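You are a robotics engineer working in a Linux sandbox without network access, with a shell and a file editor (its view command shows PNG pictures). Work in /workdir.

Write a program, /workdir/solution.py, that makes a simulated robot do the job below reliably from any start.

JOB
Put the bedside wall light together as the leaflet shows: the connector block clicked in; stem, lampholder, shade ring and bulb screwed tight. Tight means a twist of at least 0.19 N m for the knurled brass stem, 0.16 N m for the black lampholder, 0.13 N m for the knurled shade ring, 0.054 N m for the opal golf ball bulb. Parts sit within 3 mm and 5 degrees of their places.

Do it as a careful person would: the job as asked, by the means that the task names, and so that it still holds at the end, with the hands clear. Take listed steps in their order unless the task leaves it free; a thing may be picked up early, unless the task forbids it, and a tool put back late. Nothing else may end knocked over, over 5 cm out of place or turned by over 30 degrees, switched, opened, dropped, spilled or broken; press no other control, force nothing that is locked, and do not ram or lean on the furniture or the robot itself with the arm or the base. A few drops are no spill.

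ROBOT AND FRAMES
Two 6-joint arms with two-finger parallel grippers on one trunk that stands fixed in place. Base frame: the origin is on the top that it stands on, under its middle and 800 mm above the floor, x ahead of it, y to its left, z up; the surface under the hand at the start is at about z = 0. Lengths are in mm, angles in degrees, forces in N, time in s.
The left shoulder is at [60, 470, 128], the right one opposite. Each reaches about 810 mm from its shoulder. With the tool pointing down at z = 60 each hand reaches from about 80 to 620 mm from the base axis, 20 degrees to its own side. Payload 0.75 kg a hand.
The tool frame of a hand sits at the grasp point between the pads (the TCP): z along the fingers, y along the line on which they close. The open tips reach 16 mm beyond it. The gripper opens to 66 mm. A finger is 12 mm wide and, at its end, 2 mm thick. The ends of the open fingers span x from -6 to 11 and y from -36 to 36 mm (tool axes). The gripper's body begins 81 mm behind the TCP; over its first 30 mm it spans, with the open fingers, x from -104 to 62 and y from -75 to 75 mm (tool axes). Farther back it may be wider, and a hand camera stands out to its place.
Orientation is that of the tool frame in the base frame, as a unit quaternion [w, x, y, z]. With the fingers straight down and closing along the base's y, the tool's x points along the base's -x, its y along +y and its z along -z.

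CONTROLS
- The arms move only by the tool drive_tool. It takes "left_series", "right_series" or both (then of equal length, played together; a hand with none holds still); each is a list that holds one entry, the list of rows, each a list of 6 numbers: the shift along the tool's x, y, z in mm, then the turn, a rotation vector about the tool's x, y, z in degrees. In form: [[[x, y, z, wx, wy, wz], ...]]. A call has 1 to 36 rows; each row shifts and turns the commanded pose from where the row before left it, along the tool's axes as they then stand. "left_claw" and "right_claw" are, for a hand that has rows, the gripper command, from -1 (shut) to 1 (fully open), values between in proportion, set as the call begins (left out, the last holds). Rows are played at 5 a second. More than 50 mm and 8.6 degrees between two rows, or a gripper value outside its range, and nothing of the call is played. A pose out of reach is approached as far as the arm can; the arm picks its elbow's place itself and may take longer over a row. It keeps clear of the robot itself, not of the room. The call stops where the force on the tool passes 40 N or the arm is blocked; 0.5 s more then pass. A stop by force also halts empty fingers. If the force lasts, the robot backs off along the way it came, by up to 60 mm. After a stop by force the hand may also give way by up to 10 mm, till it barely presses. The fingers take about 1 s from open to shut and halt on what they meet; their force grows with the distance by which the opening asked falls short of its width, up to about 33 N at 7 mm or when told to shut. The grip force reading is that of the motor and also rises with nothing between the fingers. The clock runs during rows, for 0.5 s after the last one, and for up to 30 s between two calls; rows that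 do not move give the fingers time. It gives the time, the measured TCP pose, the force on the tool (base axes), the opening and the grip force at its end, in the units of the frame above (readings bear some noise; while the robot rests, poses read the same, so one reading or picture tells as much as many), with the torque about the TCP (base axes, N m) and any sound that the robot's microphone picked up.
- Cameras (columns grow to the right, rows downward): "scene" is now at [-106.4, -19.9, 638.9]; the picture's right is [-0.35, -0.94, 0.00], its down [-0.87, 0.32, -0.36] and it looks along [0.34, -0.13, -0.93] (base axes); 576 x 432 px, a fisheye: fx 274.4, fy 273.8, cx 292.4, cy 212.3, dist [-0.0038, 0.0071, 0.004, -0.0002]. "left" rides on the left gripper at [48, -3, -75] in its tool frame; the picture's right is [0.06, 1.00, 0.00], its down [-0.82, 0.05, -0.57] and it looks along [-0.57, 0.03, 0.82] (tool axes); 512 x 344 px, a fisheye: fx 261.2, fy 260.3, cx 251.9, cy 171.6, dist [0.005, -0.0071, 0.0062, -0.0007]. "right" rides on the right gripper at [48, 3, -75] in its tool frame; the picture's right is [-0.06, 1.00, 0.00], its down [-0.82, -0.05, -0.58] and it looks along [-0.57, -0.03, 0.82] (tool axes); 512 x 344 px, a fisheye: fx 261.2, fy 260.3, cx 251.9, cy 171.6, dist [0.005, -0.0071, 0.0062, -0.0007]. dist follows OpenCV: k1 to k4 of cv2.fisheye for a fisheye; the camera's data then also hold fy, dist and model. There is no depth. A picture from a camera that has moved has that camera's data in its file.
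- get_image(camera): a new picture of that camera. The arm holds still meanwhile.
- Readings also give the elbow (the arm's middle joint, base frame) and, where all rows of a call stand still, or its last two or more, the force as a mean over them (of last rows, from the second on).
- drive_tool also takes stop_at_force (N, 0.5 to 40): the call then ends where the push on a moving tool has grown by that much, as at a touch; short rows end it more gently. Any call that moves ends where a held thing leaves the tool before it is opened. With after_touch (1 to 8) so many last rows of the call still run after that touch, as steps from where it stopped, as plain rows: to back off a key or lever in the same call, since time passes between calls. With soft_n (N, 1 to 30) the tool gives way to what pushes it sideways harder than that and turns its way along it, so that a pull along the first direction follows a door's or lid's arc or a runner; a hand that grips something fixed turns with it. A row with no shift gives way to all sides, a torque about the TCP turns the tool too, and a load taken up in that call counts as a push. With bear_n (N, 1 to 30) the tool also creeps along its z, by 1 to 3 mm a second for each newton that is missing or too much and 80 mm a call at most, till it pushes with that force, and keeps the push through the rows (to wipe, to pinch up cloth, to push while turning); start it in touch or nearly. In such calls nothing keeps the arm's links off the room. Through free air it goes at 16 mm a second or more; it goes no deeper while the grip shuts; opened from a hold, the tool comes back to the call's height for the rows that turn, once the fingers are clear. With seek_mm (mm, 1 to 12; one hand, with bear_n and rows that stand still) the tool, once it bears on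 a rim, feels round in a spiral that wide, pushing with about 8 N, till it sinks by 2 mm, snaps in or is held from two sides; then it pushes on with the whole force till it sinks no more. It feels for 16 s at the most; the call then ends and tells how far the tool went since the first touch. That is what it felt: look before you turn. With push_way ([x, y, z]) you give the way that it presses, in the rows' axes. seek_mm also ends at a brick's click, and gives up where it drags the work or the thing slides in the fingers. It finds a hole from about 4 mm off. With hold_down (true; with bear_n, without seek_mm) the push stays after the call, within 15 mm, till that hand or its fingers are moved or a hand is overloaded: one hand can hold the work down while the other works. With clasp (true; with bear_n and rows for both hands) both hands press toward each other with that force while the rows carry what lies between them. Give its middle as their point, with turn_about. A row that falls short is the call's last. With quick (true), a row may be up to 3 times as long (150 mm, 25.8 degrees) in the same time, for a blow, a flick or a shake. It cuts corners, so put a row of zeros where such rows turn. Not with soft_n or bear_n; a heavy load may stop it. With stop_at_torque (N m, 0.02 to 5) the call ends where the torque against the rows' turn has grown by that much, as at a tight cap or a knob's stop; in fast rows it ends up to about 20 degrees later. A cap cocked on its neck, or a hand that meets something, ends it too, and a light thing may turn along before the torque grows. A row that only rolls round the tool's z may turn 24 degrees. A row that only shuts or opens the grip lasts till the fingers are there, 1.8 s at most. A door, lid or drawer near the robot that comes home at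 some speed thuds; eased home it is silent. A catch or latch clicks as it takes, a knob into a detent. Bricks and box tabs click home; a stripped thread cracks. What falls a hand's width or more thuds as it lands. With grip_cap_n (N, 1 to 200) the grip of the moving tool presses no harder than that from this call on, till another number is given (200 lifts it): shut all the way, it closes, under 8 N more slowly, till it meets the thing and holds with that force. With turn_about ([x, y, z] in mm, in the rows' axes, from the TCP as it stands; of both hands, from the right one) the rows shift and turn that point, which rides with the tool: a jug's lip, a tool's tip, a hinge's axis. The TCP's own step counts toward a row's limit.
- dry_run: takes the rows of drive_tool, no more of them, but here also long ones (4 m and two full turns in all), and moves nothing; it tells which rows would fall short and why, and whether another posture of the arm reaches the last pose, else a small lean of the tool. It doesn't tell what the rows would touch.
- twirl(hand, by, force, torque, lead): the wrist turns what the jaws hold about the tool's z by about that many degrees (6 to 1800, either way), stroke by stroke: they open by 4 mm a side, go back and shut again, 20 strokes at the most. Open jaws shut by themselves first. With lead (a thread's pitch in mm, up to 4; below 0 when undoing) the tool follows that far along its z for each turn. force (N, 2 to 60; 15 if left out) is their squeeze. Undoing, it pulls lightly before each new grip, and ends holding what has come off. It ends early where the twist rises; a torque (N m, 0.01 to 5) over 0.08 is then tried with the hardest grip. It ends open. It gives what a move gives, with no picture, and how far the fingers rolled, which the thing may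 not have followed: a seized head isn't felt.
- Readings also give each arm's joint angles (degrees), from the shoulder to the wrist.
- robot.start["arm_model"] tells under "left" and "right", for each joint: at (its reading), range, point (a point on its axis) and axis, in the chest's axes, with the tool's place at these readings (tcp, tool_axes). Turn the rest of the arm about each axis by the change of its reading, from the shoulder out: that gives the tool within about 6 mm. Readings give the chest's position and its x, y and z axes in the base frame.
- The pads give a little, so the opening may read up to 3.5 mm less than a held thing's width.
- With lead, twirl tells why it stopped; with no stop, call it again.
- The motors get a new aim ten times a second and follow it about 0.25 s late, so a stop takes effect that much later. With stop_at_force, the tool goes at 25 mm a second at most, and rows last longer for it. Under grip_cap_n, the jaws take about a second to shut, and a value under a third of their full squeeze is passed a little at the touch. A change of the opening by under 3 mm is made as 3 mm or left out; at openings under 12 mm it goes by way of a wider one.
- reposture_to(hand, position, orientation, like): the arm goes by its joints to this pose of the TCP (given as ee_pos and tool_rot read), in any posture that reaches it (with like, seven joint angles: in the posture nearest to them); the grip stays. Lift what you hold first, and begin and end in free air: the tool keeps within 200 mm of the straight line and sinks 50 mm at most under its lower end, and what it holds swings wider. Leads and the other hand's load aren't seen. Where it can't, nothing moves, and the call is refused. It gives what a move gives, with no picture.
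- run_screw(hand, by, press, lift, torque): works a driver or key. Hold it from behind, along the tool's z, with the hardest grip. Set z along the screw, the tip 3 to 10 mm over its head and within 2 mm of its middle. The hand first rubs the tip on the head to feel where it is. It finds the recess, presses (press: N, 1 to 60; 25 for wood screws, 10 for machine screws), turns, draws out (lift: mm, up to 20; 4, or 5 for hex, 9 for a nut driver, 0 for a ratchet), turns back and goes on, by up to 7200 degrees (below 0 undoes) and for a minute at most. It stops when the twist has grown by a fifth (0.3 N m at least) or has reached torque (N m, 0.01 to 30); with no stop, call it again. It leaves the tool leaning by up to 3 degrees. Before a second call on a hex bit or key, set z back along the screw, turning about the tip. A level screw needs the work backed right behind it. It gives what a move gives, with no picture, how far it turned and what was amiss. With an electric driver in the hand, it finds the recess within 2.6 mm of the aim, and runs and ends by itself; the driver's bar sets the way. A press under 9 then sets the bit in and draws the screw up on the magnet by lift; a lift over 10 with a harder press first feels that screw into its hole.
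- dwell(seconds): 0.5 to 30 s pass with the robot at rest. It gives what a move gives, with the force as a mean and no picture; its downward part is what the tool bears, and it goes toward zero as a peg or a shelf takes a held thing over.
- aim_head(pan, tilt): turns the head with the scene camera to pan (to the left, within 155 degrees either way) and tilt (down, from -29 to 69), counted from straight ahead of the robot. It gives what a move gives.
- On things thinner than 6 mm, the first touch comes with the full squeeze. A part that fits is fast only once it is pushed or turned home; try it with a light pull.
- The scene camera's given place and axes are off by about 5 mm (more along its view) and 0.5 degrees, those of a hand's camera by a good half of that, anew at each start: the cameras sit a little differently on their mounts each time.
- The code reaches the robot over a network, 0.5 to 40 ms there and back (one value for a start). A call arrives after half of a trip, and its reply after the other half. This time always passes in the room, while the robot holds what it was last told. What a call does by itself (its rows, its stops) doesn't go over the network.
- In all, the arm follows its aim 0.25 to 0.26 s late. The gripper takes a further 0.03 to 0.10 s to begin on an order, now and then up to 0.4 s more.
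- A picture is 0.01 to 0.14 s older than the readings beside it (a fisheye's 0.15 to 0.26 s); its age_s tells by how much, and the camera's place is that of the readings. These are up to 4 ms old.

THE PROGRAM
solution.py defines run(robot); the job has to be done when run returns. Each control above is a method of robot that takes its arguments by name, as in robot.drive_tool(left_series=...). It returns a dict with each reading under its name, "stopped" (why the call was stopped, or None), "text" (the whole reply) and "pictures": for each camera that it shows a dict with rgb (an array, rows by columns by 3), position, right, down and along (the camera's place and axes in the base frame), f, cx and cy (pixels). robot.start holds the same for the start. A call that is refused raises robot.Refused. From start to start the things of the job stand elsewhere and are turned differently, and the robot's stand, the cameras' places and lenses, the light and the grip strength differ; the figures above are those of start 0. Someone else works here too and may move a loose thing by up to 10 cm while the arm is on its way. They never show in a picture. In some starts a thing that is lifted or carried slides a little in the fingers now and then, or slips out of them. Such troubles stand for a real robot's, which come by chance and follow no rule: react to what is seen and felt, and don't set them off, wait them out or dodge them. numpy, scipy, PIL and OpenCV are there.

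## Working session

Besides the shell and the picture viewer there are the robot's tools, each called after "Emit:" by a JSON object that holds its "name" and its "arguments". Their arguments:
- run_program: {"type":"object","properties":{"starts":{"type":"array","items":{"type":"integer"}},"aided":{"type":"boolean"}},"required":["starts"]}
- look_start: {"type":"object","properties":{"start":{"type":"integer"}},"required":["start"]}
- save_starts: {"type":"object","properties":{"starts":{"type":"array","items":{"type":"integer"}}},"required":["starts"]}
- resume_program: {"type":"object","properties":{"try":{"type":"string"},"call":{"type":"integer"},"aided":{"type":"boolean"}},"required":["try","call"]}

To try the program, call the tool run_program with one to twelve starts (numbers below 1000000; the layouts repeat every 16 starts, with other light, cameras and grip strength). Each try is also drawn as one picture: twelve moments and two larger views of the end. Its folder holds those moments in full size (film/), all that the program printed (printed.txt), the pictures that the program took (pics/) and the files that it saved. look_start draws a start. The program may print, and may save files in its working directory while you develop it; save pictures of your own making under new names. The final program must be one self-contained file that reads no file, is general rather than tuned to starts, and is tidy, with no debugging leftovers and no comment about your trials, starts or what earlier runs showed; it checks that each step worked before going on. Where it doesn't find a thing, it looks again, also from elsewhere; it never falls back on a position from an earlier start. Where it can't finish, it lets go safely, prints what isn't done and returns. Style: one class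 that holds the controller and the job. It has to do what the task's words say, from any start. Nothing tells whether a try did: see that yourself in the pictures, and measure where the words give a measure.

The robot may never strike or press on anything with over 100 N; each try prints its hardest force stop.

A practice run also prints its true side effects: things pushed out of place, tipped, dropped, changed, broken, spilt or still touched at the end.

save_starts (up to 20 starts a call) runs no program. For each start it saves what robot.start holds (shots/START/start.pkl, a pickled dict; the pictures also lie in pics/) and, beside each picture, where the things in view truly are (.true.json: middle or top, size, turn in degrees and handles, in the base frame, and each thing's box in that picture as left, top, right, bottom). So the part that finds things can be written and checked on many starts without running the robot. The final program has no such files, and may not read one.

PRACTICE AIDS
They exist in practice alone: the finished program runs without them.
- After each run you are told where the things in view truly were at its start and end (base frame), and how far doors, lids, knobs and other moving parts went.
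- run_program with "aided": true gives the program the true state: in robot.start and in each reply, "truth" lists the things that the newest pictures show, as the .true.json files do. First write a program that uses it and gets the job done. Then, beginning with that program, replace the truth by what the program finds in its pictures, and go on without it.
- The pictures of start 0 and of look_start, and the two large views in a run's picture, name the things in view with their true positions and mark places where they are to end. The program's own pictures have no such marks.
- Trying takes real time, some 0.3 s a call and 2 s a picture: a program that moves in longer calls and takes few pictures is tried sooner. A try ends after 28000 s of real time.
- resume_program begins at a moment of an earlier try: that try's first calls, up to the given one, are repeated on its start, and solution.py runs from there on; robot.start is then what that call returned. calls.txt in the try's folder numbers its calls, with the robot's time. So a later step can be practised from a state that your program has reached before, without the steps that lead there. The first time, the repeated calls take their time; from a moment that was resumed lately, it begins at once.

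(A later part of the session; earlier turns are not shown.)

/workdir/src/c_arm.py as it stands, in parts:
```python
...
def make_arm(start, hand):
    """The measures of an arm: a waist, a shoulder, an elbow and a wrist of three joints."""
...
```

```bash
cd /workdir && cat src/b_vision.py src/c_arm.py
```

```text
# ------------------------------------------------------------------ solids

# How an edge shows: weights of the fall, from inside to outside, of the
# brightness, the redness and the yellowness, and of any step in brightness.
OAK = (0., 1.6, .6, 0.)
STEEL = (0., -1.6, -.6, 0.)
BRASS = (0., 0., 1., .25)
BLACK = (-1., 0., 0., 0.)
WHITE = (1., 0., 0., 0.)
ORANGE = (0., 1., .4, 0.)
MAT = (-.4, -2., -1., 0.)
CREASE = (0., 0., 0., 1.)
NONE = (0., 0., 0., 0.)


def edge_rows(points, tangents, outward, look):
    """A row for each point of an edge: its place, tangent, outward direction and look."""
    rows = np.empty((len(points), 13))
    rows[:, :3], rows[:, 3:6], rows[:, 6:9], rows[:, 9:] = points, tangents, outward, look
    return rows


def move_edges(T, edges):
    R = T[:3, :3].T
    return np.hstack([edges[:, :3] @ R + T[:3, 3], edges[:, 3:6] @ R, edges[:, 6:9] @ R, edges[:, 9:]])


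def box(low, high, look=NONE, crease=NONE, step=4., fillet=0.):
    """A box between two corners, its edges rounded by the fillet."""
    low, high = np.array(low, float), np.array(high, float)
    middle, half = (low + high) / 2, (high - low) / 2

    def distance(p):
        over = np.abs(p - middle) - half + fillet
        return np.linalg.norm(np.maximum(over, 0), axis=-1) + np.minimum(over.max(-1), 0) - fillet

    def contains(p):
        return np.all(np.abs(p - middle) < half - .15 - .35 * fillet, -1)

    def edges(eye):
        rows, axes, ends = [np.zeros((0, 13))], np.eye(3), {-1: low + fillet, 1: high - fillet}
        for (i, j, k), a, b in product(((0, 1, 2), (1, 2, 0), (2, 0, 1)), (-1, 1), (-1, 1)):
            faces = int(a * (eye[j] - ends[a][j]) > 0) + int(b * (eye[k] - ends[b][k]) > 0)
            shows = (NONE, look, crease)[faces]
            if any(shows):
                run = np.linspace(ends[-1][i], ends[1][i], int(2 * (half[i] - fillet) / step + .01) + 2)
                foot, out = ends[a][j] * axes[j] + ends[b][k] * axes[k], a * axes[j] + b * axes[k]
                side = unit((eye - foot)[k] * axes[j] - (eye - foot)[j] * axes[k])
                foot = foot + fillet * (side * np.sign(side @ out) if faces == 1 else unit(out))
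                rows.append(edge_rows(run[1:-1, None] * axes[i] + foot, axes[i], out, shows))
        return np.vstack(rows)

    return Record(middle=middle, radius=np.linalg.norm(half), distance=distance, contains=contains, edges=edges)


def lathed(outline, look=NONE, crease=NONE, step=3., rims=None):
    """A body turned about z from an outline of (radius, z), anticlockwise.

    rims may give a corner of the outline its own looks, as an outer edge and as a crease.
    """
    outline = np.array(outline, float)
    sides = np.roll(outline, -1, 0) - outline
    normals = unit(sides)[:, ::-1] * (1, -1)
    low, (width, top) = outline[:, 1].min(), outline.max(0)
    grid = np.zeros((int(10 * (top - low)) + 11, int(10 * width) + 6), np.uint8)
    cv2.fillPoly(grid, [np.rint(10 * (outline - (0, low - .5))).astype(np.int32)], 1)
    grid = cv2.erode(grid, np.ones((5, 5), np.uint8)) > 0

    def distance(p):
        flat = np.stack([np.hypot(p[..., 0], p[..., 1]), p[..., 2]], -1)[..., None, :] - outline
        run = np.clip(np.sum(flat * sides, -1) / np.sum(sides ** 2, -1), 0, 1)
        return np.linalg.norm(flat - run[..., None] * sides, axis=-1).min(-1) * np.where(contains(p), -1, 1)

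    def contains(p):
        row = np.clip(10 * (p[..., 2] - low + .5), 0, grid.shape[0] - 1).astype(int)
        column = np.minimum(10 * np.hypot(p[..., 0], p[..., 1]), grid.shape[1] - 1).astype(int)
        return grid[row, column]

    def edges(eye):
        rows = []
        away, bearing = np.hypot(eye[0], eye[1]) + 1e-6, np.arctan2(eye[1], eye[0])
        for i, (r, z) in enumerate(outline):
            n0, n1, side = normals[i - 1], normals[i], sides[i]
            if r > 0:
                a = np.linspace(0, 2 * np.pi, max(12, int(2 * np.pi * r / step)), endpoint=False)
                out = np.c_[np.cos(a), np.sin(a), 0 * a]
                faces = sum((n[0] * (out @ eye - r) + n[1] * (eye[2] - z) > 0).astype(int) for n in (n0, n1))
                convex, n = n0[0] * n1[1] - n0[1] * n1[0] > 0, n0 + n1
                looks = (rims or {}).get(i, (look if convex else NONE, crease if n0 @ n1 < .8 else NONE))
                rows.append(edge_rows(r * out + z * UP, out[:, [1, 0, 2]] * (-1, 1, 0), n[0] * out + n[1] * UP,
                                      np.array((NONE,) + looks)[faces]))
            cosine = (r - n1[1] / n1[0] * (eye[2] - z)) / away if n1[0] > .1 else 2
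            for way in (-1, 1) if abs(cosine) < 1 else ():
                a = bearing + way * np.arccos(cosine)
                frame = np.array([[np.cos(a), np.sin(a), 0], UP])
                run = np.linspace(0, 1, int(np.linalg.norm(side) / step + .01) + 2)[1:-1, None]
                rows.append(edge_rows((outline[i] + run * side) @ frame, unit(side) @ frame, n1 @ frame, look))
        rows = np.vstack(rows)
        return rows[np.any(rows[:, 9:], 1)]

    return Record(middle=np.array([0, 0, (low + top) / 2]), radius=np.hypot(width, (top - low) / 2),
                  distance=distance, contains=contains, edges=edges)


def in_sight(points, bodies):
    """Which points the camera sees past the bodies, each given as (solids, pose in the camera's frame)."""
    seen = np.ones(len(points), bool)
    rays, far = unit(points), np.linalg.norm(points, axis=1)
    spread = np.linspace(0, 1, 70) ** 1.5
    for solids, T in bodies:
        for solid in solids:
            middle = apply(T, solid.middle)
            closest = rays @ middle
            half = np.sqrt(np.clip(solid.radius ** 2 - middle @ middle + closest ** 2, 0, None))
            near, end = np.maximum(closest - half, 0), np.minimum(closest + half, far - .5)
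            test = np.flatnonzero(seen & (end > near))
            if len(test):
                depth = end[test, None] - spread * (end - near)[test, None]
                seen[test] = ~solid.contains(apply(inv(T), rays[test, None] * depth[..., None])).any(1)
    return seen


# ---------------------------------------------------------------- pictures

def develop(data):
    """A fisheye picture with its lens, split into brightness, redness and yellowness."""
    axes = np.array([data['right'], data['down'], data['along']], float).T
    rgb = cv2.GaussianBlur(data['rgb'].astype(np.float32), (0, 0), .6)
    r, g, b = cv2.split(np.log(cv2.GaussianBlur(rgb, (0, 0), .5) + 10))
    return Record(focal=np.array([data['f'], data['fy']]), centre=np.array([data['cx'], data['cy']]),
                  dist=np.array(data['dist']), given=pose(data['position'], nearest_rotation(axes)),
                  rgb=rgb, tones=np.dstack([(r + g + b) / 3, r - g, g - b]),
                  size=np.array(r.shape[::-1]), hidden=np.zeros(r.shape, np.uint8))


def stretch(picture, angle):
    a, k = angle * angle, picture.dist
    return 1 + a * (k[0] + a * (k[1] + a * (k[2] + a * k[3])))


def project(picture, points):
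    """Pixels of points that are given in the camera's frame."""
    radius = np.hypot(points[..., 0], points[..., 1]) + 1e-9
    angle = np.minimum(np.arctan2(radius, points[..., 2]), 1.6)
    scale = angle * stretch(picture, angle) / radius
    return points[..., :2] * scale[..., None] * picture.focal + picture.centre


def rays_of(picture, pixels):
    m = (np.asarray(pixels, float) - picture.centre) / picture.focal
    angle = radius = np.hypot(m[..., 0], m[..., 1]) + 1e-9
    for _ in range(5):
        angle = radius / stretch(picture, angle)
    return np.concatenate([m * (np.sin(angle) / radius)[..., None], np.cos(angle)[..., None]], -1)


def sample(image, pixels):
    grid = pixels.reshape(len(pixels), -1, 2).astype(np.float32)
    values = cv2.remap(image, grid, None, cv2.INTER_LINEAR, borderMode=cv2.BORDER_REPLICATE)
    return values.reshape(pixels.shape[:-1] + image.shape[2:])


def shown(picture, pixels):
    """Which pixels lie in the picture and are not hidden by the robot."""
    inside = np.all((pixels > 3) & (pixels < picture.size - 4), -1)
    inside &= np.linalg.norm((pixels - picture.centre) / picture.focal, axis=-1) < 1.03
    at = np.clip(np.rint(pixels).astype(int), 0, picture.size - 1)
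    return inside & (picture.hidden[at[..., 1], at[..., 0]] == 0)


def marks(picture, edges):
    """Pixels and outward normals of edges that are given in the camera's frame."""
    at = project(picture, edges[:, :3])
    normal = unit(project(picture, edges[:, :3] + .1 * edges[:, 3:6]) - at)[:, ::-1] * (1, -1)
    outward = project(picture, edges[:, :3] + .1 * edges[:, 6:9]) - at
    return at, normal * np.where(np.sum(normal * outward, 1) < 0, -1, 1)[:, None]


def profiles(image, at, normal, steps):
    along = normal[:, ::-1] * (1, -1)
    line = at[:, None] + steps[None, :, None] * normal[:, None]
    return sum(sample(image, line + side * along[:, None]) for side in (-1.3, 0, 1.3)) / 3


def response(fall, look):
    return np.sum(fall * look[..., :3], -1) + np.abs(fall[..., 0]) * look[..., 3]


def find_edges(picture, at, normal, look, reach):
    """How far along each normal its edge lies, and how clearly it shows."""
    steps = np.arange(-reach - 1.5, reach + 1.75, .5)
    tones = profiles(picture.tones, at, normal, steps)
    strength = response(tones[:, :-4] - tones[:, 4:], look[:, None])
    steps, before, here, after = steps[3:-3], strength[:, :-2], strength[:, 1:-1], strength[:, 2:]
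    peaks = np.where((here >= before) & (here > after), here, 0)
    best = np.argmax(np.sqrt(np.clip(peaks, 0, .5)) * np.exp(-.5 * (steps / reach) ** 2), 1)
    pick = np.arange(len(at)), best
    bend = np.minimum(before[pick] - 2 * here[pick] + after[pick], -1e-6)
    offset = steps[best] + np.clip(.25 * (before[pick] - after[pick]) / bend, -.5, .5)
    steps = np.arange(-2.5, 2.75, .5)
    colours = profiles(picture.rgb, at + offset[:, None] * normal, normal, steps)
    slope = np.sum(np.diff(colours, axis=1) * unit(colours[:, -1] - colours[:, 0])[:, None], -1)
    slope = np.clip(slope, 0, None) ** 2 + 1e-6
    offset += np.clip(slope @ (steps[1:] - .25) / slope.sum(1), -1, 1)
    return offset, np.clip((peaks[pick] - .03) / .12, 0, 1)


def visible_edges(picture, solids, T, others=()):
    """The edges of a body that show in the picture, in the body's frame; T is its pose in the camera's."""
    edges = np.vstack([solid.edges(inv(T)[:3, 3]) for solid in solids])
    edges = edges[shown(picture, project(picture, apply(T, edges[:, :3])))]
    return edges[in_sight(apply(T, edges[:, :3]), [(solids, T)] + list(others))]


def fit_edges(sights, spread, reaches=(8, 5, 3, 2, 2), x=None):
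    """Fits bodies to the edges in pictures.

    A sight is (picture, solids, place, others): place(x) is the pose of the solids in the
    camera's frame and others are the bodies that may hide them.  The unknowns x are
    expected near zero, within spread.  Support counts the points that lie on an edge.
    """
    spread = np.asarray(spread, float)
    x = np.zeros(len(spread)) if x is None else np.array(x, float)
    for reach in reaches:
        slopes, offsets, weights = [np.zeros((0, len(x)))], [np.zeros(0)], [np.zeros(0)]
        for picture, solids, place, others in sights:
            T = place(x)
            edges = visible_edges(picture, solids, T, others)
            if len(edges):
                at, normal = marks(picture, move_edges(T, edges))
                offset, clear = find_edges(picture, at, normal, edges[:, 9:], reach)
                nudged = np.array([apply(place(x + d), edges[:, :3]) for d in .01 * np.eye(len(x))])
                slopes.append(100 * np.sum((project(picture, nudged) - at) * normal, -1).T)
                offsets.append(offset)
                weights.append(clear)
        A, b, clear = np.vstack(slopes), np.concatenate(offsets), np.concatenate(weights)
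        step = np.zeros(len(x))
        for width in reach * np.array([1., .7, .5, .4, .4, .4]):
            w = clear / (1 + ((b - A @ step) / width) ** 2) ** 2
            evidence = A.T @ (A * w[:, None])
            step = np.linalg.solve(evidence + np.diag(spread ** -2.), A.T @ (w * b) - x / spread ** 2)
        x = x + step
    support = np.sum(clear * np.exp(-.5 * ((b - A @ step) / .8) ** 2))
    return Record(x=x, evidence=evidence, support=support, count=len(b), share=support / max(len(b), 1))


def edge_scores(picture, edges, poses, blur=1.5):
    """How well a body's edges lie on the picture's at each of several poses close to each other."""
    normal = marks(picture, move_edges(poses[len(poses) // 2], edges))[1]
    at = project(picture, np.einsum('kij,nj->kni', poses[:, :3, :3], edges[:, :3]) + poses[:, None, :3, 3])
    tones = cv2.GaussianBlur(picture.tones, (0, 0), blur)
    fall = sample(tones, at - 1.5 * blur * normal) - sample(tones, at + 1.5 * blur * normal)
    return np.mean(np.tanh(response(fall, edges[:, 9:]) / .3) * shown(picture, at), 1)


# -------------------------------------------------------------------- arms

JOINTS = [0, 1, 3, 4, 5, 6]

# What the readings of an arm leave out: its joints' offsets, its camera's place on the
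# hand, its base's place at the bench, and the flex of its shoulder and elbow.
FAULTS = np.array([.5, .5, .8, 2.5, 2.5, 4., 3., 3., 3., .3, .3, .3, 8., 8., 3., .4, .4, 1., .5, .7])


def read_pose(reading, hand):
    w, x, y, z = reading[hand + '_tool_rot']
    return pose(reading[hand + '_ee_pos'], Rotation.from_quat([x, y, z, w]).as_matrix())


def make_arm(start, hand):
    """The measures of an arm: a waist, a shoulder, an elbow and a wrist of three joints."""
    model = start['arm_model'][hand]
    at, points = np.array(model['at'])[JOINTS], np.array(model['point'])[JOINTS]
    upper = points[2] - points[1]
    sense = np.sign(model['axis'][0][2])
    outward = rot((0, 0, sense * at[0]))[:, 0]
    tool = read_pose(start, hand)
    return Record(hand=hand, side=np.sign(points[1, 1]), sense=sense, limits=np.array(model['range'])[JOINTS],
                  shoulder=points[1] + start['chest position'], upper=np.linalg.norm(upper),
                  crank=np.degrees(np.arctan2(upper @ outward, upper[2])) - at[1],
                  fore=np.linalg.norm(points[4] - points[2]), length=np.linalg.norm(model['tcp'] - points[4]),
                  mount=inv(tool) @ develop(start['pictures'][hand]).given, aim=tool, base=np.eye(4),
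                  faults=np.zeros(len(FAULTS)), doubt=np.diag(FAULTS ** 2), sightings=[],
                  ways=np.zeros(6), trim=np.zeros(6), held=None, grip=None)


def forward(arm, q):
    """The tool's pose at these joint angles, and the places of the elbow and the wrist."""
    waist = rot((0, 0, arm.sense * q[0]))
    elbow = arm.shoulder + arm.upper * waist @ rot((0, q[1] + arm.crank, 0))[:, 2]
    fore = waist @ rot((0, q[1] + q[2], 0))
    wrist = elbow + arm.fore * fore[:, 2]
    R = fore @ rot((0, 0, arm.sense * q[3])) @ rot((0, q[4], 0)) @ rot((0, 0, arm.sense * q[5]))
    return pose(wrist + arm.length * R[:, 2], R), elbow, wrist


def backward(arm, T):
    """The joint angles for a pose of the tool, elbow up; the arm stretches toward what it can't reach."""
    wrist = T[:3, 3] - arm.length * T[:3, 2] - arm.shoulder
    span = np.linalg.norm(wrist)
    bend = np.arccos(np.clip((span ** 2 - arm.upper ** 2 - arm.fore ** 2) / (2 * arm.upper * arm.fore), -1, 1))
    lean = np.arctan2(np.hypot(wrist[0], wrist[1]), wrist[2])
    lean -= np.arctan2(arm.fore * np.sin(bend), arm.upper + arm.fore * np.cos(bend))
    R = (rot((0, 0, heading(wrist))) @ rot((0, np.degrees(lean + bend), 0))).T @ T[:3, :3]
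    return np.array([arm.sense * heading(wrist), np.degrees(lean) - arm.crank, np.degrees(bend) + arm.crank,
                     arm.sense * heading(R[:, 2]), np.degrees(np.arccos(np.clip(R[2, 2], -1, 1))),
                     arm.sense * heading((-R[2, 0], R[2, 1]))])


def slack(arm, q):
    """By how many degrees a posture keeps off the joints' limits and the arm's singular postures."""
    return min(np.min(q - arm.limits[:, 0]), np.min(arm.limits[:, 1] - q), q[2] - 24, q[4] - 14, 150 - q[2])


def joint_slopes(arm, q):
    T = inv(forward(arm, q)[0])
    return np.array([untwist(T @ forward(arm, q + d)[0]) for d in .01 * np.eye(6)]).T * 100


def read_joints(arm, reading):
    """The joint angles, from both of the rounded readings that tell them."""
    q = np.array(reading[arm.hand + '_joint angles'])[JOINTS]
    weights = np.array([8, 8, 8, 15, 15, 15])
    A = np.vstack([joint_slopes(arm, q) * weights[:, None], 20 * np.eye(6)])
    miss = untwist(inv(forward(arm, q)[0]) @ read_pose(reading, arm.hand))
    return q + np.linalg.lstsq(A, np.r_[miss * weights, np.zeros(6)], rcond=None)[0]


def burden(arm, q):
    """The weight's torque on the shoulder and on the elbow, each about 1 with the arm well out."""
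    upper, fore = np.sin(np.radians([q[1] + arm.crank, q[1] + q[2]]))
    return .75 * upper + .48 * fore, fore


def joint_faults(arm, q, faults):
    return faults[:6] + np.r_[0, faults[18:] * (np.array(burden(arm, q)) - .9), 0, 0, 0]


def true_tool(arm, q, faults=None):
    """Where the tool truly is, in the bench's frame, when the motors read q."""
    faults = arm.faults if faults is None else faults
    return twist(faults[12:18]) @ arm.base @ forward(arm, q + joint_faults(arm, q, faults))[0]


def true_mount(arm, faults=None):
    return arm.mount @ twist((arm.faults if faults is None else faults)[6:12])


def motor_angles(arm, T):
    """What the motors read when the tool truly is at T in the bench's frame."""
    q = backward(arm, inv(twist(arm.faults[12:18]) @ arm.base) @ T)
    return q - joint_faults(arm, q, arm.faults)


def camera_slopes(arm, q):
    """The hand camera's pose, and how it changes with each of the arm's faults."""
    poses = [true_tool(arm, q, f) @ true_mount(arm, f)
             for f in arm.faults + np.vstack([0 * FAULTS, .01 * np.eye(len(FAULTS))])]
    change = inv(poses[0]) @ np.array(poses[1:])
    return poses[0], 100 * np.vstack([change[:, :3, 3].T, np.degrees(change[:, [2, 0, 1], [1, 2, 0]]).T])


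def calibrate(arm):
    """Fits the arm's faults to the camera poses that its pictures have shown."""
    early = len(arm.sightings) < 8
    for _ in range(2 if early else 1):
        normal, pull = np.diag(FAULTS ** -2.), np.zeros(len(FAULTS))
        for s in arm.sightings:
            if early or s.slopes is None:
                camera, s.slopes = camera_slopes(arm, s.q)
                s.target = untwist(inv(camera) @ s.camera) + s.slopes @ arm.faults
            normal = normal + s.slopes.T @ s.weight @ s.slopes
            pull = pull + s.slopes.T @ s.weight @ s.target
        arm.doubt = np.linalg.inv(normal)
        arm.faults = arm.doubt @ pull


def lag(arm, q, ways):
    """By how much each joint trails its command when it has last turned these ways."""
    shoulder, elbow = burden(arm, q)
    sag = np.array([0, 1.2 * shoulder, .25 * elbow, 0, 0, 0])
    friction = np.array([.18, .45 + .6 * abs(shoulder), .35, .15, .15, .2])
    return sag - friction * ways + arm.trim
```

```bash
cd /workdir && cat dev/lib.py dev/view.py dev/mont.py solution.py
```

```text
import sys, pickle, glob, json, time
sys.path.insert(0,'/workdir/dev')
for f in sorted(glob.glob('/workdir/src/[a-y]_*.py')):
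    exec(compile(open(f).read(),f,'exec'))
from view import *
np.set_printoptions(precision=2,suppress=True,linewidth=170)
def draw(im,pic,solids,T,s,others=(),col=(255,0,255),r=.8):
    e=visible_edges(pic,solids,T,others)
    if len(e): dots(im,project(pic,apply(T,e[:,:3])),s,col,r)
def qmat(q): return Rotation.from_quat([q[1],q[2],q[3],q[0]]).as_matrix()
def fit_dims(make,d,items,iters=6,spread=(10,10,10,4,4,4),reach=3,prior=3.,verbose=True,basis=None):
    """items: list of [pic,T,others]; T is refined in place within spread. make(d)->solids"""
    d=np.array(d,float); d0=d.copy(); n=len(d); spread=np.array(spread,float)
    for it in range(iters):
        S=make(d); H=np.eye(n)/prior**2; g=(d0-d)/prior**2; sh=[]
        Sd=[make(d+1e-3*k) for k in np.eye(n)]
        for item in items:
            pic,T,oth=item
            f=fit_edges([(pic,S,lambda x:T@twist(x),oth)],spread,reaches=(reach,2)); T=item[1]=T@twist(f.x); sh.append(f.share)
            eye=inv(T)[:3,3]; e=np.vstack([s.edges(eye) for s in S]); P=apply(T,e[:,:3])
            ok=shown(pic,project(pic,P))&in_sight(P,[(S,T)]+list(oth))
            E=[np.vstack([s.edges(eye) for s in SS]) for SS in Sd]
            if any(len(x)!=len(e) for x in E) or ok.sum()<8: continue
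            e=e[ok]; at,nn=marks(pic,move_edges(T,e)); o,c=find_edges(pic,at,nn,e[:,9:],reach)
            A=np.array([np.sum((project(pic,apply(T,x[ok,:3]))-at)*nn,1)*1e3 for x in E]+[np.sum((project(pic,apply(T@twist(x),e[:,:3]))-at)*nn,1)*100 for x in .01*np.eye(6)]).T
            w=c/(1+(o/(reach/2))**2)**2*(np.abs(A).max(1)<30); M=A.T@(A*w[:,None]); v=A.T@(w*o); K=M[:n,n:]@np.linalg.inv(M[n:,n:]+np.diag(spread**-2))
            H+=M[:n,:n]-K@M[n:,:n]; g+=v[:n]-K@v[n:]
        d=d+np.linalg.solve(H,g)
    if verbose: print(d,'sd',np.sqrt(np.diag(np.linalg.inv(H))),'share',np.mean(sh).round(2),np.min(sh).round(2))
    return d
import numpy as np, cv2
def show(ims, out='/tmp/a.png', cols=3, scale=1.0, flip=False):
    ims=[cv2.resize(i,None,fx=scale,fy=scale,interpolation=cv2.INTER_CUBIC) if scale!=1 else i for i in ims]
    if flip: ims=[i[::-1,::-1] for i in ims]
    h=max(i.shape[0] for i in ims); w=max(i.shape[1] for i in ims)
    rows=(len(ims)+cols-1)//cols
    W=np.zeros((h*rows,w*cols,3),np.uint8)
    for k,i in enumerate(ims):
        if i.ndim==2: i=np.dstack([i]*3)
        W[k//cols*h:k//cols*h+i.shape[0],k%cols*w:k%cols*w+i.shape[1]]=i
    cv2.imwrite(out,W[...,::-1])
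def dots(im,uv,s,col=(255,0,255),r=1):
    for u in np.asarray(uv).reshape(-1,2):
        if np.all(np.abs(u)<5000): cv2.circle(im,tuple(int(round(v)) for v in ((u+.5)*s-.5)*16),int(r*16),col,-1,cv2.LINE_AA,4)
def up(rgb,s): return cv2.resize(np.ascontiguousarray(rgb),None,fx=s,fy=s,interpolation=cv2.INTER_CUBIC)
import sys
from PIL import Image, ImageDraw
def mont(files, out, cols=3, scale=1.0, rot=0):
    ims=[Image.open(f).convert('RGB').rotate(rot) for f in files]
    w=int(max(i.width for i in ims)*scale); h=int(max(i.height for i in ims)*scale)
    rows=(len(ims)+cols-1)//cols
    W=Image.new('RGB',(w*cols,h*rows))
    for k,(m,f) in enumerate(zip(ims,files)):
        m=m.resize((int(m.width*scale),int(m.height*scale)),Image.LANCZOS)
        ImageDraw.Draw(m).text((4,4),f.split('/')[-1],fill=(255,255,0))
        W.paste(m,((k%cols)*w,(k//cols)*h))
    W.save(out)
if __name__=='__main__':
    mont(sys.argv[5:],sys.argv[1],int(sys.argv[2]),float(sys.argv[3]),int(sys.argv[4]))
import numpy as np, cv2, pickle, time
from scipy.spatial.transform import Rotation as Rot

def quat_mat(q):
    return Rot.from_quat([q[1], q[2], q[3], q[0]]).as_matrix()
def mat_quat(R):
    x, y, z, w = Rot.from_matrix(R).as_quat()
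    return [float(w), float(x), float(y), float(z)]
def rx(a): return Rot.from_euler('x', a, degrees=True).as_matrix()
def ry(a): return Rot.from_euler('y', a, degrees=True).as_matrix()
def rz(a): return Rot.from_euler('z', a, degrees=True).as_matrix()
DOWN = np.diag([-1., 1., -1.])

class B:
    def __init__(self, robot):
        self.robot = robot
        self.s = dict(robot.start)
        self.log = []
    def upd(self, r):
        for k, v in r.items():
            self.s[k] = v
        return r
    def pose(self, h):
        return np.array(self.s[h + '_ee_pos'], float), quat_mat(self.s[h + '_tool_rot'])
    def rows(self, p0, R0, p1, R1, step=45., ang=8.):
        rv = Rot.from_matrix(R0.T @ R1).as_rotvec(degrees=True)
        n = int(max(1, np.ceil(np.linalg.norm(p1 - p0) / step), np.ceil(np.linalg.norm(rv) / ang)))
        out = []
        R = R0
        for i in range(n):
            out.append([float(v) for v in np.r_[R.T @ (p1 - p0) / n, rv / n]])
            R = R @ Rot.from_rotvec(rv / n, degrees=True).as_matrix()
        return out
    def drive(self, h, rows, claw=None, **kw):
        r = None
        for i in range(0, len(rows), 36):
            a = {h + '_series': [rows[i:i + 36]]}
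            if claw is not None: a[h + '_claw'] = claw
            r = self.upd(self.robot.drive_tool(**a, **kw))
            if r['stopped']: print('STOPPED', r['stopped']); break
        return r
    def move(self, h, p, R, step=45., ang=8., **kw):
        p0, R0 = self.pose(h)
        r = self.drive(h, self.rows(p0, R0, np.array(p, float), R, step, ang), **kw)
        p1, R1 = self.pose(h)
        print(h, 'aim', np.round(p, 1), 'err', np.round(p1 - p, 1), np.round(Rot.from_matrix(R1 @ R.T).as_rotvec(degrees=True), 1), 'F', self.s[h + '_wrist_force'], 'q', self.s[h + '_joint angles'], 't', self.s['time'])
        return r
    def look(self, cam, tag=''):
        r = self.upd(self.robot.get_image(camera=cam))
        self.log.append(dict(tag=tag, cam=cam, pic=r['pictures'][cam], truth=r.get('truth'), s={k: v for k, v in self.s.items() if k not in ('pictures', 'truth', 'arm_model')}))
        return r['pictures'][cam]
    def save(self):
        pickle.dump(self.log, open('log.pkl', 'wb'))
import numpy as np
from scipy.spatial.transform import Rotation as Rot
J=[0,1,3,4,5,6]
class Kin:
    def __init__(s, start, h):
        m=start['arm_model'][h]
        s.at=np.array(m['at'])[J]; s.lim=np.array(m['range'])[J]
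        C=np.array(start['chest axes']).T; c=np.array(start['chest position'])
        s.pt=np.array(m['point'])[J]@C.T+c; s.ax=np.array(m['axis'])[J]@C.T
        s.ax/=np.linalg.norm(s.ax,axis=1)[:,None]
        s.tcp=C@np.array(m['tcp'])+c
        u,_,v=np.linalg.svd(C@np.array(m['tool_axes']).T); s.R=u@v
    def chain(s,q):
        R=np.eye(3); t=np.zeros(3); pts=[]; axs=[]
        Rs=Rot.from_rotvec(s.ax*np.radians(q-s.at)[:,None]).as_matrix()
        for i in range(6):
            pts.append(R@s.pt[i]+t); axs.append(R@s.ax[i])
            t=t+R@(s.pt[i]-Rs[i]@s.pt[i]); R=R@Rs[i]
        return R@s.tcp+t, R@s.R, np.array(pts), np.array(axs)
    def fk(s,q): return s.chain(q)[:2]
    def jac(s,q):
        p,R,pts,axs=s.chain(q)
        return np.vstack([np.cross(axs,p-pts).T*np.pi/180,axs.T])
    def ik(s,p,R,q):
        q=np.array(q,float)
        for i in range(60):
            p0,R0,pts,axs=s.chain(q)
            e=np.r_[p-p0,Rot.from_matrix(R@R0.T).as_rotvec(degrees=True)]
            if np.abs(e).max()<1e-3: break
            Jm=np.vstack([np.cross(axs,p0-pts).T*np.pi/180,axs.T])
            d=np.linalg.solve(Jm.T@Jm+1e-4*np.eye(6),Jm.T@e)
            q+=d*min(1,20/np.abs(d).max())
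        return q,np.abs(e).max()
class C(B):
    def __init__(self, robot):
        B.__init__(self, robot)
        self.cmd = {h: self.pose(h) for h in ('left', 'right')}
        self.K = {h: Kin(robot.start, h) for h in ('left', 'right')}
        self.tr = []
    def q(self, h):
        return self.K[h].ik(*self.pose(h), np.array(self.s[h + '_joint angles'])[J])[0]
    def qc(self, h):
        return self.K[h].ik(*self.cmd[h], np.array(self.s[h + '_joint angles'])[J])[0]
    def rep(self, h, tag=''):
        p, R = self.pose(h); pc, Rc = self.cmd[h]
        q, qc = self.q(h), self.qc(h)
        self.tr.append((h, tag, self.s['time'], q, qc, p, pc, self.s[h + '_wrist_force'], self.s[h + '_moment']))
        print(h, tag, 't', self.s['time'], 'cmd', np.round(pc, 1), 'err', np.round(p - pc, 1), 'dq', np.round(q - qc, 2), 'F', self.s[h + '_wrist_force'], self.s[h + '_moment'])
    def repo(self, h, p, R):
        r = self.upd(self.robot.reposture_to(hand=h, position=[float(v) for v in p], orientation=mat_quat(R), like=self.s[h + '_joint angles']))
        self.cmd[h] = (np.array(p, float), R); self.rep(h, 'repo')
        return r
    def go(self, h, p, R=None, step=30., ang=6., still=0, tag='', **kw):
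        p0, R0 = self.cmd[h]
        R = R0 if R is None else R
        p = np.array(p, float)
        r = self.drive(h, self.rows(p0, R0, p, R, step, ang) + [[0.] * 6] * still, **kw)
        self.cmd[h] = self.pose(h) if r['stopped'] else (p, R)
        self.rep(h, tag)
        return r
    def save(self):
        pickle.dump(dict(log=self.log, tr=self.tr, start={k: v for k, v in self.robot.start.items() if k != 'pictures'}), open('log.pkl', 'wb'))
def run(robot):
    np.set_printoptions(suppress=True, linewidth=200)
    b = C(robot); b.rep = lambda *a: None
    b.go('right', [230, -330, 200], DOWN)
    out = []
    h = 'left'; K = b.K[h]
    def qq():
        q0 = np.array(b.s[h + '_joint angles'])[J]; p, R = b.pose(h); p0, R0 = K.fk(q0); Jm = K.jac(q0)
        w = np.r_[[1 / .1] * 3, [1 / .05] * 3]
        A = np.vstack([Jm * w[:, None], np.eye(6) / .04])
        return q0 + np.linalg.lstsq(A, np.r_[np.r_[p - p0, Rot.from_matrix(R @ R0.T).as_rotvec(degrees=True)] * w, np.zeros(6)], rcond=None)[0]
    def rec(tag):
        out.append((tag, b.s['time'], qq(), b.qc(h), b.s[h + '_wrist_force'], b.s[h + '_moment']))
    for tgt in ([260, -10, 120], [250, 200, 100]):
        b.go(h, [tgt[0], tgt[1], 200], DOWN); b.go(h, tgt, DOWN); rec('go')
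        for i in range(3):
            b.upd(robot.dwell(seconds=2.)); rec('dwell')
        qc = b.qc(h); step = np.array([.08, .3, .15, .1, .1, .1])
        for sg, n in ((1, 8), (-1, 22), (1, 22), (-1, 6)):
            for i in range(n):
                qc = qc + sg * step
                b.go(h, *K.fk(qc), still=1); rec('step')
            for i in range(2):
                b.upd(robot.dwell(seconds=3.)); rec('dwell')
    pickle.dump(out, open('log.pkl', 'wb'))
```

View /workdir/start0/pics/000_scene.png

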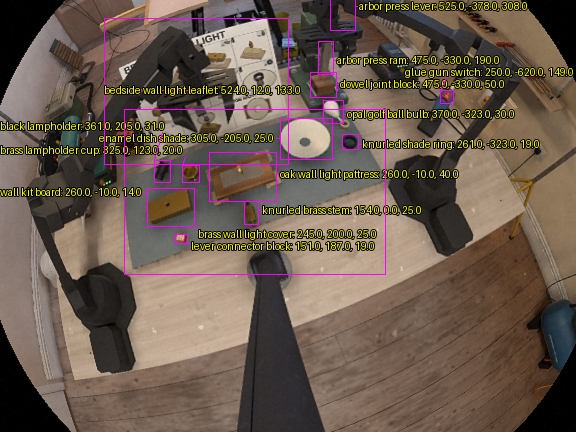

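```bash
cd /workdir && ls runs/003_start0/pics | grep png | tr '\n' ' '; cat shots/0/pics/000_scene.true.json 2>/dev/null | head -c 3000; ls shots/0 shots/0/pics
```

```text
000_left.png 000_right.png 000_scene.png 004_scene.png 005_scene.png 007_left.png 009_left.png 011_left.png 013_left.png 016_left.png 018_left.png 020_left.png 022_left.png 024_left.png 027_left.png 029_left.png 034_left.png 038_left.png 043_left.png 047_left.png 052_left.png 058_right.png 062_right.png 067_right.png {"time_s": 0.0, "things": [{"name": "brass wall light cover", "centre": [245.0, 200.0, 25.0], "size": [120.0, 56.0, 26.0], "yaw": -90.0, "tilt": 0, "foot_top_z": [12.0, 38.0], "box": [147, 188, 194, 226]}, {"name": "brass lampholder cup", "centre": [325.0, 123.0, 20.0], "size": [44.0, 44.0, 16.0], "yaw": -23.0, "tilt": 0, "foot_top_z": [12.0, 28.0], "box": [182, 165, 199, 182]}, {"name": "enamel dish shade", "centre": [305.0, -205.0, 25.0], "size": [140.0, 140.0, 25.0], "yaw": -90.0, "tilt": 0, "foot_top_z": [12.0, 37.0], "box": [280, 118, 332, 159]}, {"name": "lever connector block", "centre": [151.0, 187.0, 19.0], "size": [24.0, 18.0, 14.0], "yaw": -117.0, "tilt": 0, "foot_top_z": [12.0, 26.0], "box": [175, 234, 187, 243]}, {"name": "knurled brass stem", "centre": [154.0, 0.0, 25.0], "size": [25.0, 25.0, 55.0], "yaw": -1.0, "tilt": 90, "foot_top_z": [12.0, 37.0], "box": [244, 201, 258, 224]}, {"name": "black lampholder", "centre": [361.0, 205.0, 31.0], "size": [40.0, 40.0, 50.0], "yaw": 139.0, "tilt": 102, "foot_top_z": [6.0, 56.0], "box": [154, 160, 170, 182]}, {"name": "knurled shade ring", "centre": [261.0, -323.0, 19.0], "size": [43.0, 43.0, 13.0], "yaw": -8.0, "tilt": 0, "foot_top_z": [12.0, 25.0], "box": [342, 134, 358, 149]}, {"name": "opal golf ball bulb", "centre": [370.0, -323.0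, 30.0], "size": [45.0, 45.0, 76.0], "yaw": 170.0, "tilt": 75, "foot_top_z": [-4.0, 64.0], "box": [323, 100, 343, 123]}, {"name": "arbor press ram", "centre": [475.0, -330.0, 190.0], "moves": "slides", "axis": [0.0, 0.0, -1.0], "now": -0.0, "shut_open": [0.0, 40.0], "box": [318, 41, 333, 74]}, {"name": "fluted dowel", "centre": [475.0, -330.0, 82.0], "moves": "slides", "axis": [0.0, 0.0, -1.0], "now": 0.0, "shut_open": [0.0, 25.0]}, {"name": "arbor press lever", "centre": [525.0, -378.0, 308.0], "handles": [[542.0, -380.0, 410.0]], "moves": "turns", "axis": [0.0, -1.0, 0.0], "pivot": [510.0, -380.0, 215.0], "now": -0.0, "shut_open": [0.0, 100.0], "box": [330, -40, 355, 30]}, {"name": "oak wall light pattress", "centre": [260.0, -10.0, 40.0], "size": [160.0, 90.0, 56.0], "yaw": -90.0, "tilt": 0, "foot_top_z": [12.0, 68.0], "box": [209, 152, 276, 201]}, {"name": "dowel joint block", "centre": [475.0, -330.0, 50.0], "size": [60.0, 60.0, 40.0], "yaw": -90.0, "tilt": 0, "foot_top_z": [30.0, 70.0], "box": [310, 72, 336, 97]}, {"name": "wall kit board", "centre": [260.0, -10.0, 14.0], "size": [720.0, 280.0, 28.0], "yaw": -90.0, "tilt": 0, "foot_top_z": [0.0, 28.0], "box": [124, 109, 385, 274]}, {"name": "bedside wall light leaflet", "centre": [524.0, 12.0, 133.0], "size": [420.0, 193.0, 265.0], "yaw": -90.0, "tilt": 0, "foot_top_z": [0.0, 265.0], "box": [104, 18, 288, 164]}, {"name": "glue gun switch", "centre": [250.0, -620.0, 149.0], "handles": [[254.0, -628.0, 155.0]], "moves": "turns", "axis": [0.87, 0.5, 0.0], "pivot": [250.0, -620.0, 146.0], "now": -8.0, "shut_open": [-8.0, 8.0], "box": [440, 90, 453, 103]}]}shots/0:
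pics
start.pkl

shots/0/pics:
000_left.json
000_left.png
000_left.true.json
000_right.json
000_right.png
000_right.true.json
000_scene.json
000_scene.png
000_scene.true.json
```

```bash
cd /workdir/runs/003_start0/pics && python3 /workdir/dev/mont.py /tmp/a.png 3 1.0 180 007_left.png 009_left.png 011_left.png 013_left.png 016_left.png 018_left.png 020_left.png 022_left.png 024_left.png && python3 /workdir/dev/mont.py /tmp/b.png 3 1.0 180 027_left.png 029_left.png 034_left.png 038_left.png 043_left.png 047_left.png 058_right.png 062_right.png 067_right.png
```

```text
(no output)
```

View /tmp/a.png

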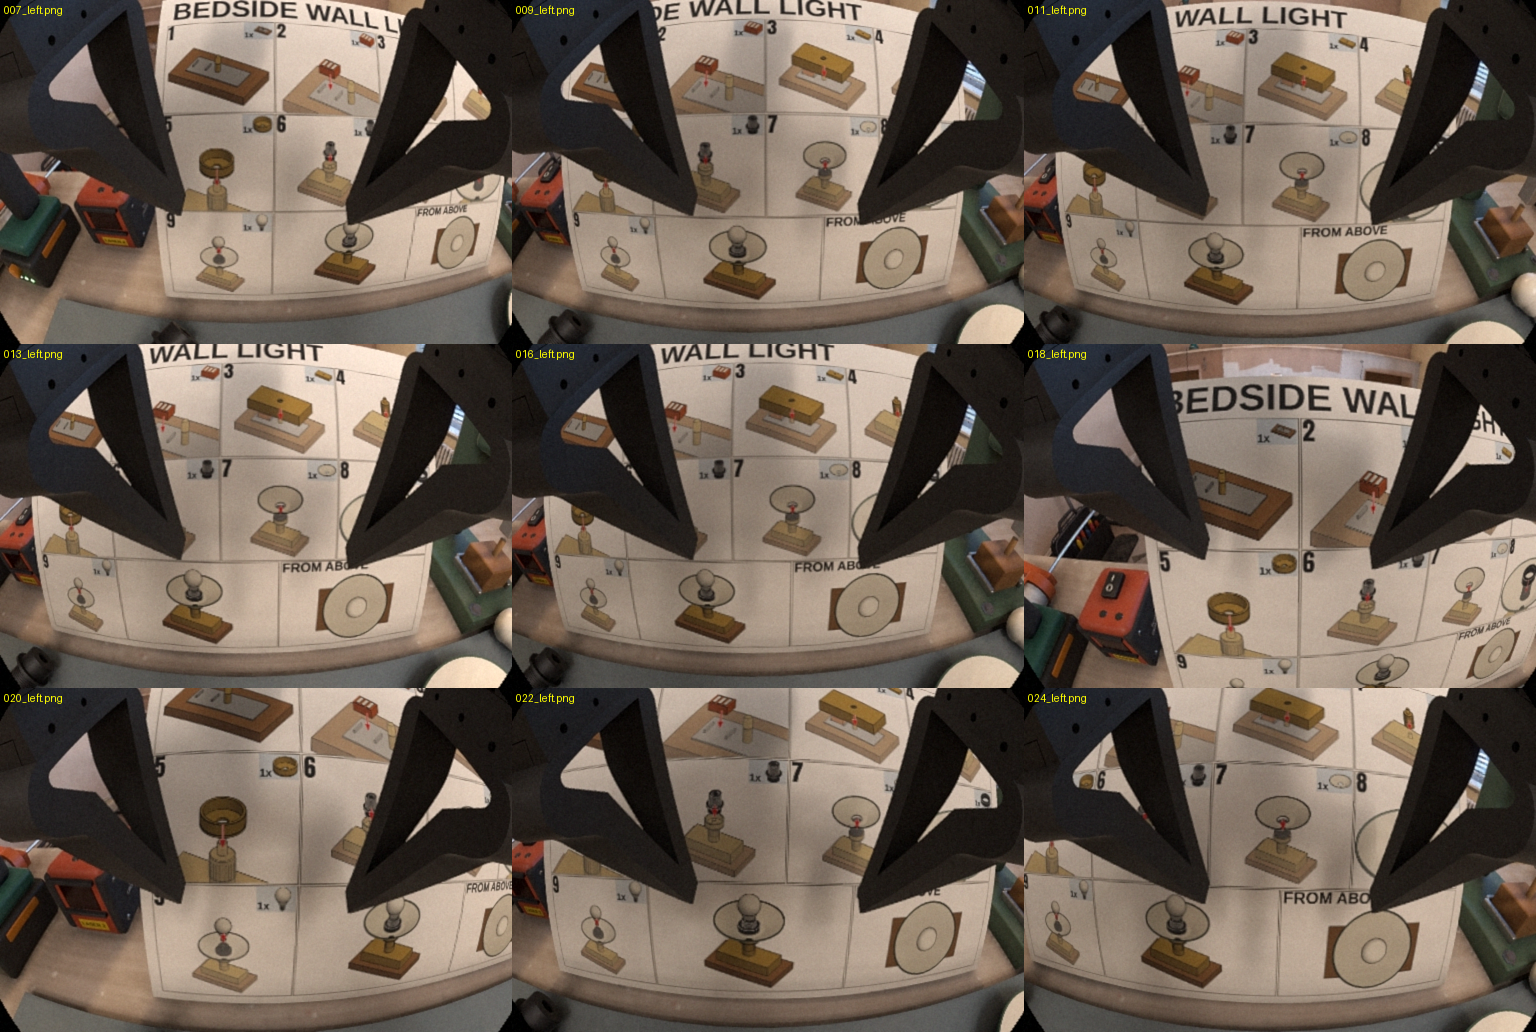

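View /tmp/b.png

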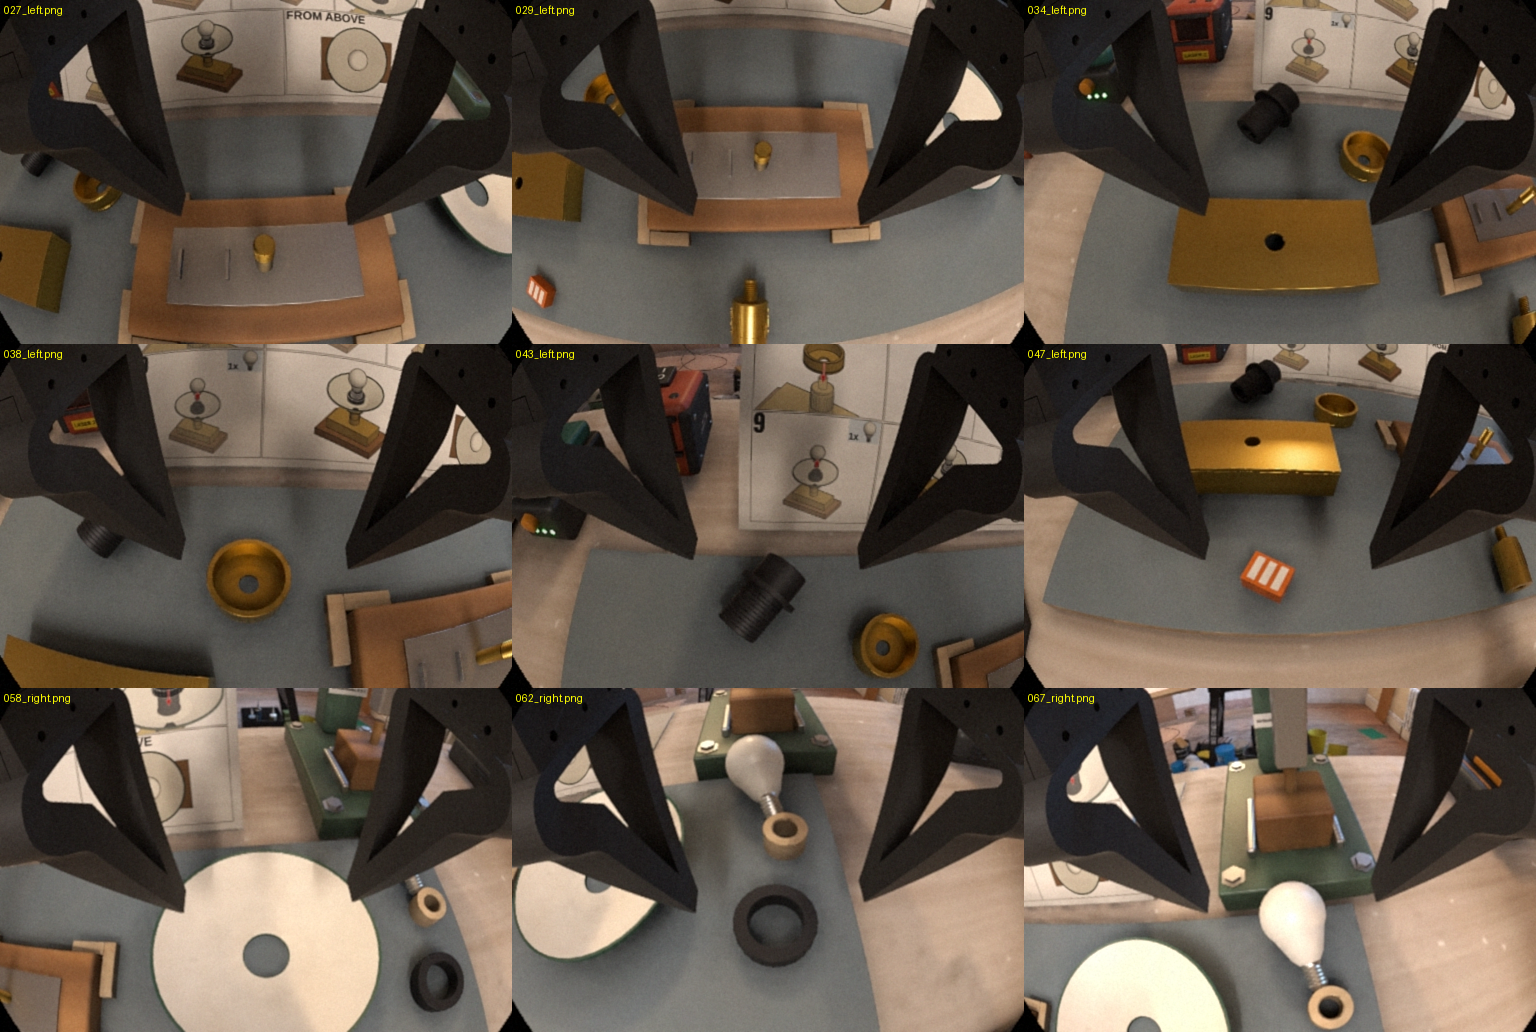

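```bash
cd /workdir && cat > /tmp/l.py <<'E'
exec(open('/workdir/dev/lib.py').read())
o=pickle.load(open('runs/005_start16/log.pkl','rb'))
st=pickle.load(open('shots/0/start.pkl','rb'))
a=make_arm(st,'left'); print(a.limits.T, a.shoulder, a.crank, a.sense, make_arm(st,'right').sense)
for i,(tag,t,q,qc,F,M) in enumerate(o[:70]):
    if i%1==0 and (i<16 or 30<i<46): print(tag,'%.1f'%t,q,q-qc,F)
print(open('runs/005_start16/calls.txt').read()[:900])
E
python3 /tmp/l.py; ls runs/005_start16
```

```text
[[-175. -104.    2. -175. -105. -175.]
 [ 175.   70.  178.  175.  126.  175.]] [ 60.  469.9 128.1] 11.22512733001738 -1.0 1.0
go 4.2 [67.26 36.41 57.93 -0.01 86.96 67.21] [-0.1   1.43 -0.92 -0.06  0.76 -0.12] [4.5, -9.0, 0.7]
dwell 6.7 [67.27 36.33 58.1   0.01 86.8  67.22] [-0.09  1.36 -0.76 -0.04  0.6  -0.11] [4.0, -8.5, 1.0]
dwell 9.2 [67.29 36.28 58.16  0.   86.79 67.29] [-0.07  1.31 -0.7  -0.04  0.59 -0.05] [3.0, -7.1, 0.6]
dwell 11.7 [67.3  36.22 58.21  0.01 86.73 67.29] [-0.06  1.25 -0.64 -0.04  0.53 -0.04] [3.3, -6.5, 0.7]
step 12.6 [67.42 36.22 58.73 -0.06 86.35 67.4 ] [-0.02  0.94 -0.28 -0.21  0.05 -0.03] [4.6, -9.0, 1.3]
step 13.5 [67.46 36.18 59.17  0.   86.5  67.41] [-0.07  0.6   0.02 -0.24  0.1  -0.12] [-2.1, 3.7, -2.3]
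step 14.4 [67.51 36.17 59.16  0.09 86.4  67.49] [-0.09  0.3  -0.14 -0.26 -0.1  -0.14] [1.2, -1.4, -0.3]
step 15.3 [67.57 36.15 59.51  0.3  86.4  67.61] [-0.11 -0.02  0.05 -0.15 -0.2  -0.12] [2.5, -4.2, 2.8]
step 16.3 [67.72 36.13 59.53  0.32 86.5  67.73] [-0.05 -0.35 -0.08 -0.23 -0.2  -0.1 ] [0.2, -1.0, 0.6]
step 17.2 [67.7  36.14 59.8   0.48 86.51 67.72] [-0.15 -0.63  0.05 -0.17 -0.29 -0.21] [-0.3, 0.7, 1.7]
step 18.1 [67.76 36.22 59.9   0.47 86.58 67.8 ] [-0.16 -0.85 -0.01 -0.27 -0.32 -0.23] [-0.3, 1.5, 0.8]
step 19.0 [67.92 36.55 60.31  0.52 86.58 67.92] [-0.08 -0.82  0.26 -0.32 -0.42 -0.21] [-2.1, 6.3, -1.0]
dwell 22.5 [67.98 36.61 60.3   0.48 86.6  67.96] [-0.02 -0.76  0.24 -0.37 -0.4  -0.17] [-2.4, 4.7, -0.4]
dwell 26.0 [68.   36.68 60.29  0.51 86.71 67.97] [-0.01 -0.69  0.24 -0.34 -0.29 -0.16] [-1.5, 4.6, 0.5]
step 26.9 [67.99 36.71 60.14  0.7  86.96 67.9 ] [ 0.07 -0.36  0.23 -0.04  0.06 -0.13] [-3.7, 5.3, -0.5]
step 27.9 [68.   36.7  59.88  0.32 86.99 67.92] [ 0.16 -0.07  0.12 -0.33  0.19 -0.01] [-2.3, 2.8, -1.3]
step 42.5 [66.78 33.62 57.54 -0.82 85.27 66.8 ] [0.21 1.65 0.19 0.14 0.07 0.46] [2.6, -6.7, -0.4]
step 43.4 [66.72 33.38 57.5  -1.1  85.19 66.3 ] [ 0.24  1.71  0.29 -0.04  0.09  0.06] [1.7, -5.0, -1.4]
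step 44.4 [66.73 33.14 57.39 -1.52 85.17 66.2 ] [ 0.33  1.77  0.34 -0.37  0.17  0.07] [0.3, -1.2, -3.1]
step 45.3 [66.55 32.96 56.71 -1.39 85.23 66.  ] [ 0.23  1.89 -0.19 -0.13  0.33 -0.03] [3.4, -7.5, -0.9]
step 46.2 [66.42 32.76 56.65 -1.38 85.23 65.89] [ 0.18  1.98 -0.1  -0.02  0.43 -0.04] [0.3, -3.1, -1.6]
dwell 49.7 [66.4  32.57 56.56 -1.38 85.2  65.92] [ 0.16  1.8  -0.19 -0.02  0.4  -0.01] [2.0, -5.6, -1.0]
dwell 53.2 [66.37 32.43 56.51 -1.39 85.2  65.91] [ 0.12  1.65 -0.25 -0.04  0.4  -0.02] [1.7, -5.2, -0.8]
step 54.1 [66.37 32.42 56.83 -1.37 84.81 65.91] [ 0.05  1.34 -0.07 -0.12 -0.09 -0.12] [5.9, -11.6, 2.5]
step 55.0 [66.36 32.4  56.97 -1.39 84.77 65.91] [-0.04  1.03 -0.08 -0.24 -0.23 -0.22] [3.6, -6.6, 1.2]
step 56.0 [66.38 32.37 57.25 -1.23 84.78 65.98] [-0.11  0.7   0.04 -0.18 -0.31 -0.26] [2.9, -9.3, 2.1]
step 56.9 [66.51 32.34 57.51 -1.22 84.88 66.09] [-0.05  0.36  0.16 -0.26 -0.32 -0.24] [4.1, -7.3, 2.1]
step 57.8 [66.51 32.35 57.52 -0.98 85.09 66.13] [-0.13  0.08  0.01 -0.13 -0.21 -0.3 ] [1.2, -0.1, -0.8]
step 58.7 [66.7  32.31 57.53 -1.   85.33 66.28] [-0.02 -0.26 -0.12 -0.24 -0.07 -0.25] [0.0, 0.0, 1.5]
step 59.6 [66.68 32.35 57.55 -0.75 85.43 66.31] [-0.13 -0.52 -0.26 -0.1  -0.07 -0.32] [-0.3, -1.0, 1.8]
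step 60.5 [66.73 32.49 57.9  -0.78 85.51 66.33] [-0.15 -0.69 -0.05 -0.23 -0.08 -0.4 ] [-0.7, 5.9, -1.1]
1 1.7 s drive_tool
2 3.0 s drive_tool
3 4.2 s drive_tool
4 6.7 s dwell
5 9.2 s dwell
6 11.7 s dwell
7 12.6 s drive_tool
8 13.5 s drive_tool
9 14.4 s drive_tool
10 15.3 s drive_tool
11 16.3 s drive_tool
12 17.2 s drive_tool
13 18.1 s drive_tool
14 19.0 s drive_tool
15 22.5 s dwell
16 26.0 s dwell
17 26.9 s drive_tool
18 27.9 s drive_tool
19 28.8 s drive_tool
20 29.7 s drive_tool
21 30.6 s drive_tool
22 31.5 s drive_tool
23 32.5 s drive_tool
24 33.4 s drive_tool
25 34.3 s drive_tool
26 35.2 s drive_tool
27 36.1 s drive_tool
28 37.0 s drive_tool
29 37.9 s drive_tool
30 38.9 s drive_tool
31 39.8 s drive_tool
32 40.7 s drive_tool
33 41.6 s drive_tool
34 42.5 s drive_tool
35 43.4 s drive_tool
36 44.4 s drive_tool
37 45.3 s drive_tool
38 46.2 s drive_tool
39 49.7 s dwell
40 53.2 s dwell
41 54.1 s drive_tool
42 55.0 s drive_tool
43 56.0 s drive_tool
44 56.9 s drive_tool
45 57.8 s drive_tool
46 5
calls.txt
film
film.png
log.pkl
pics
printed.txt
solution.py
```

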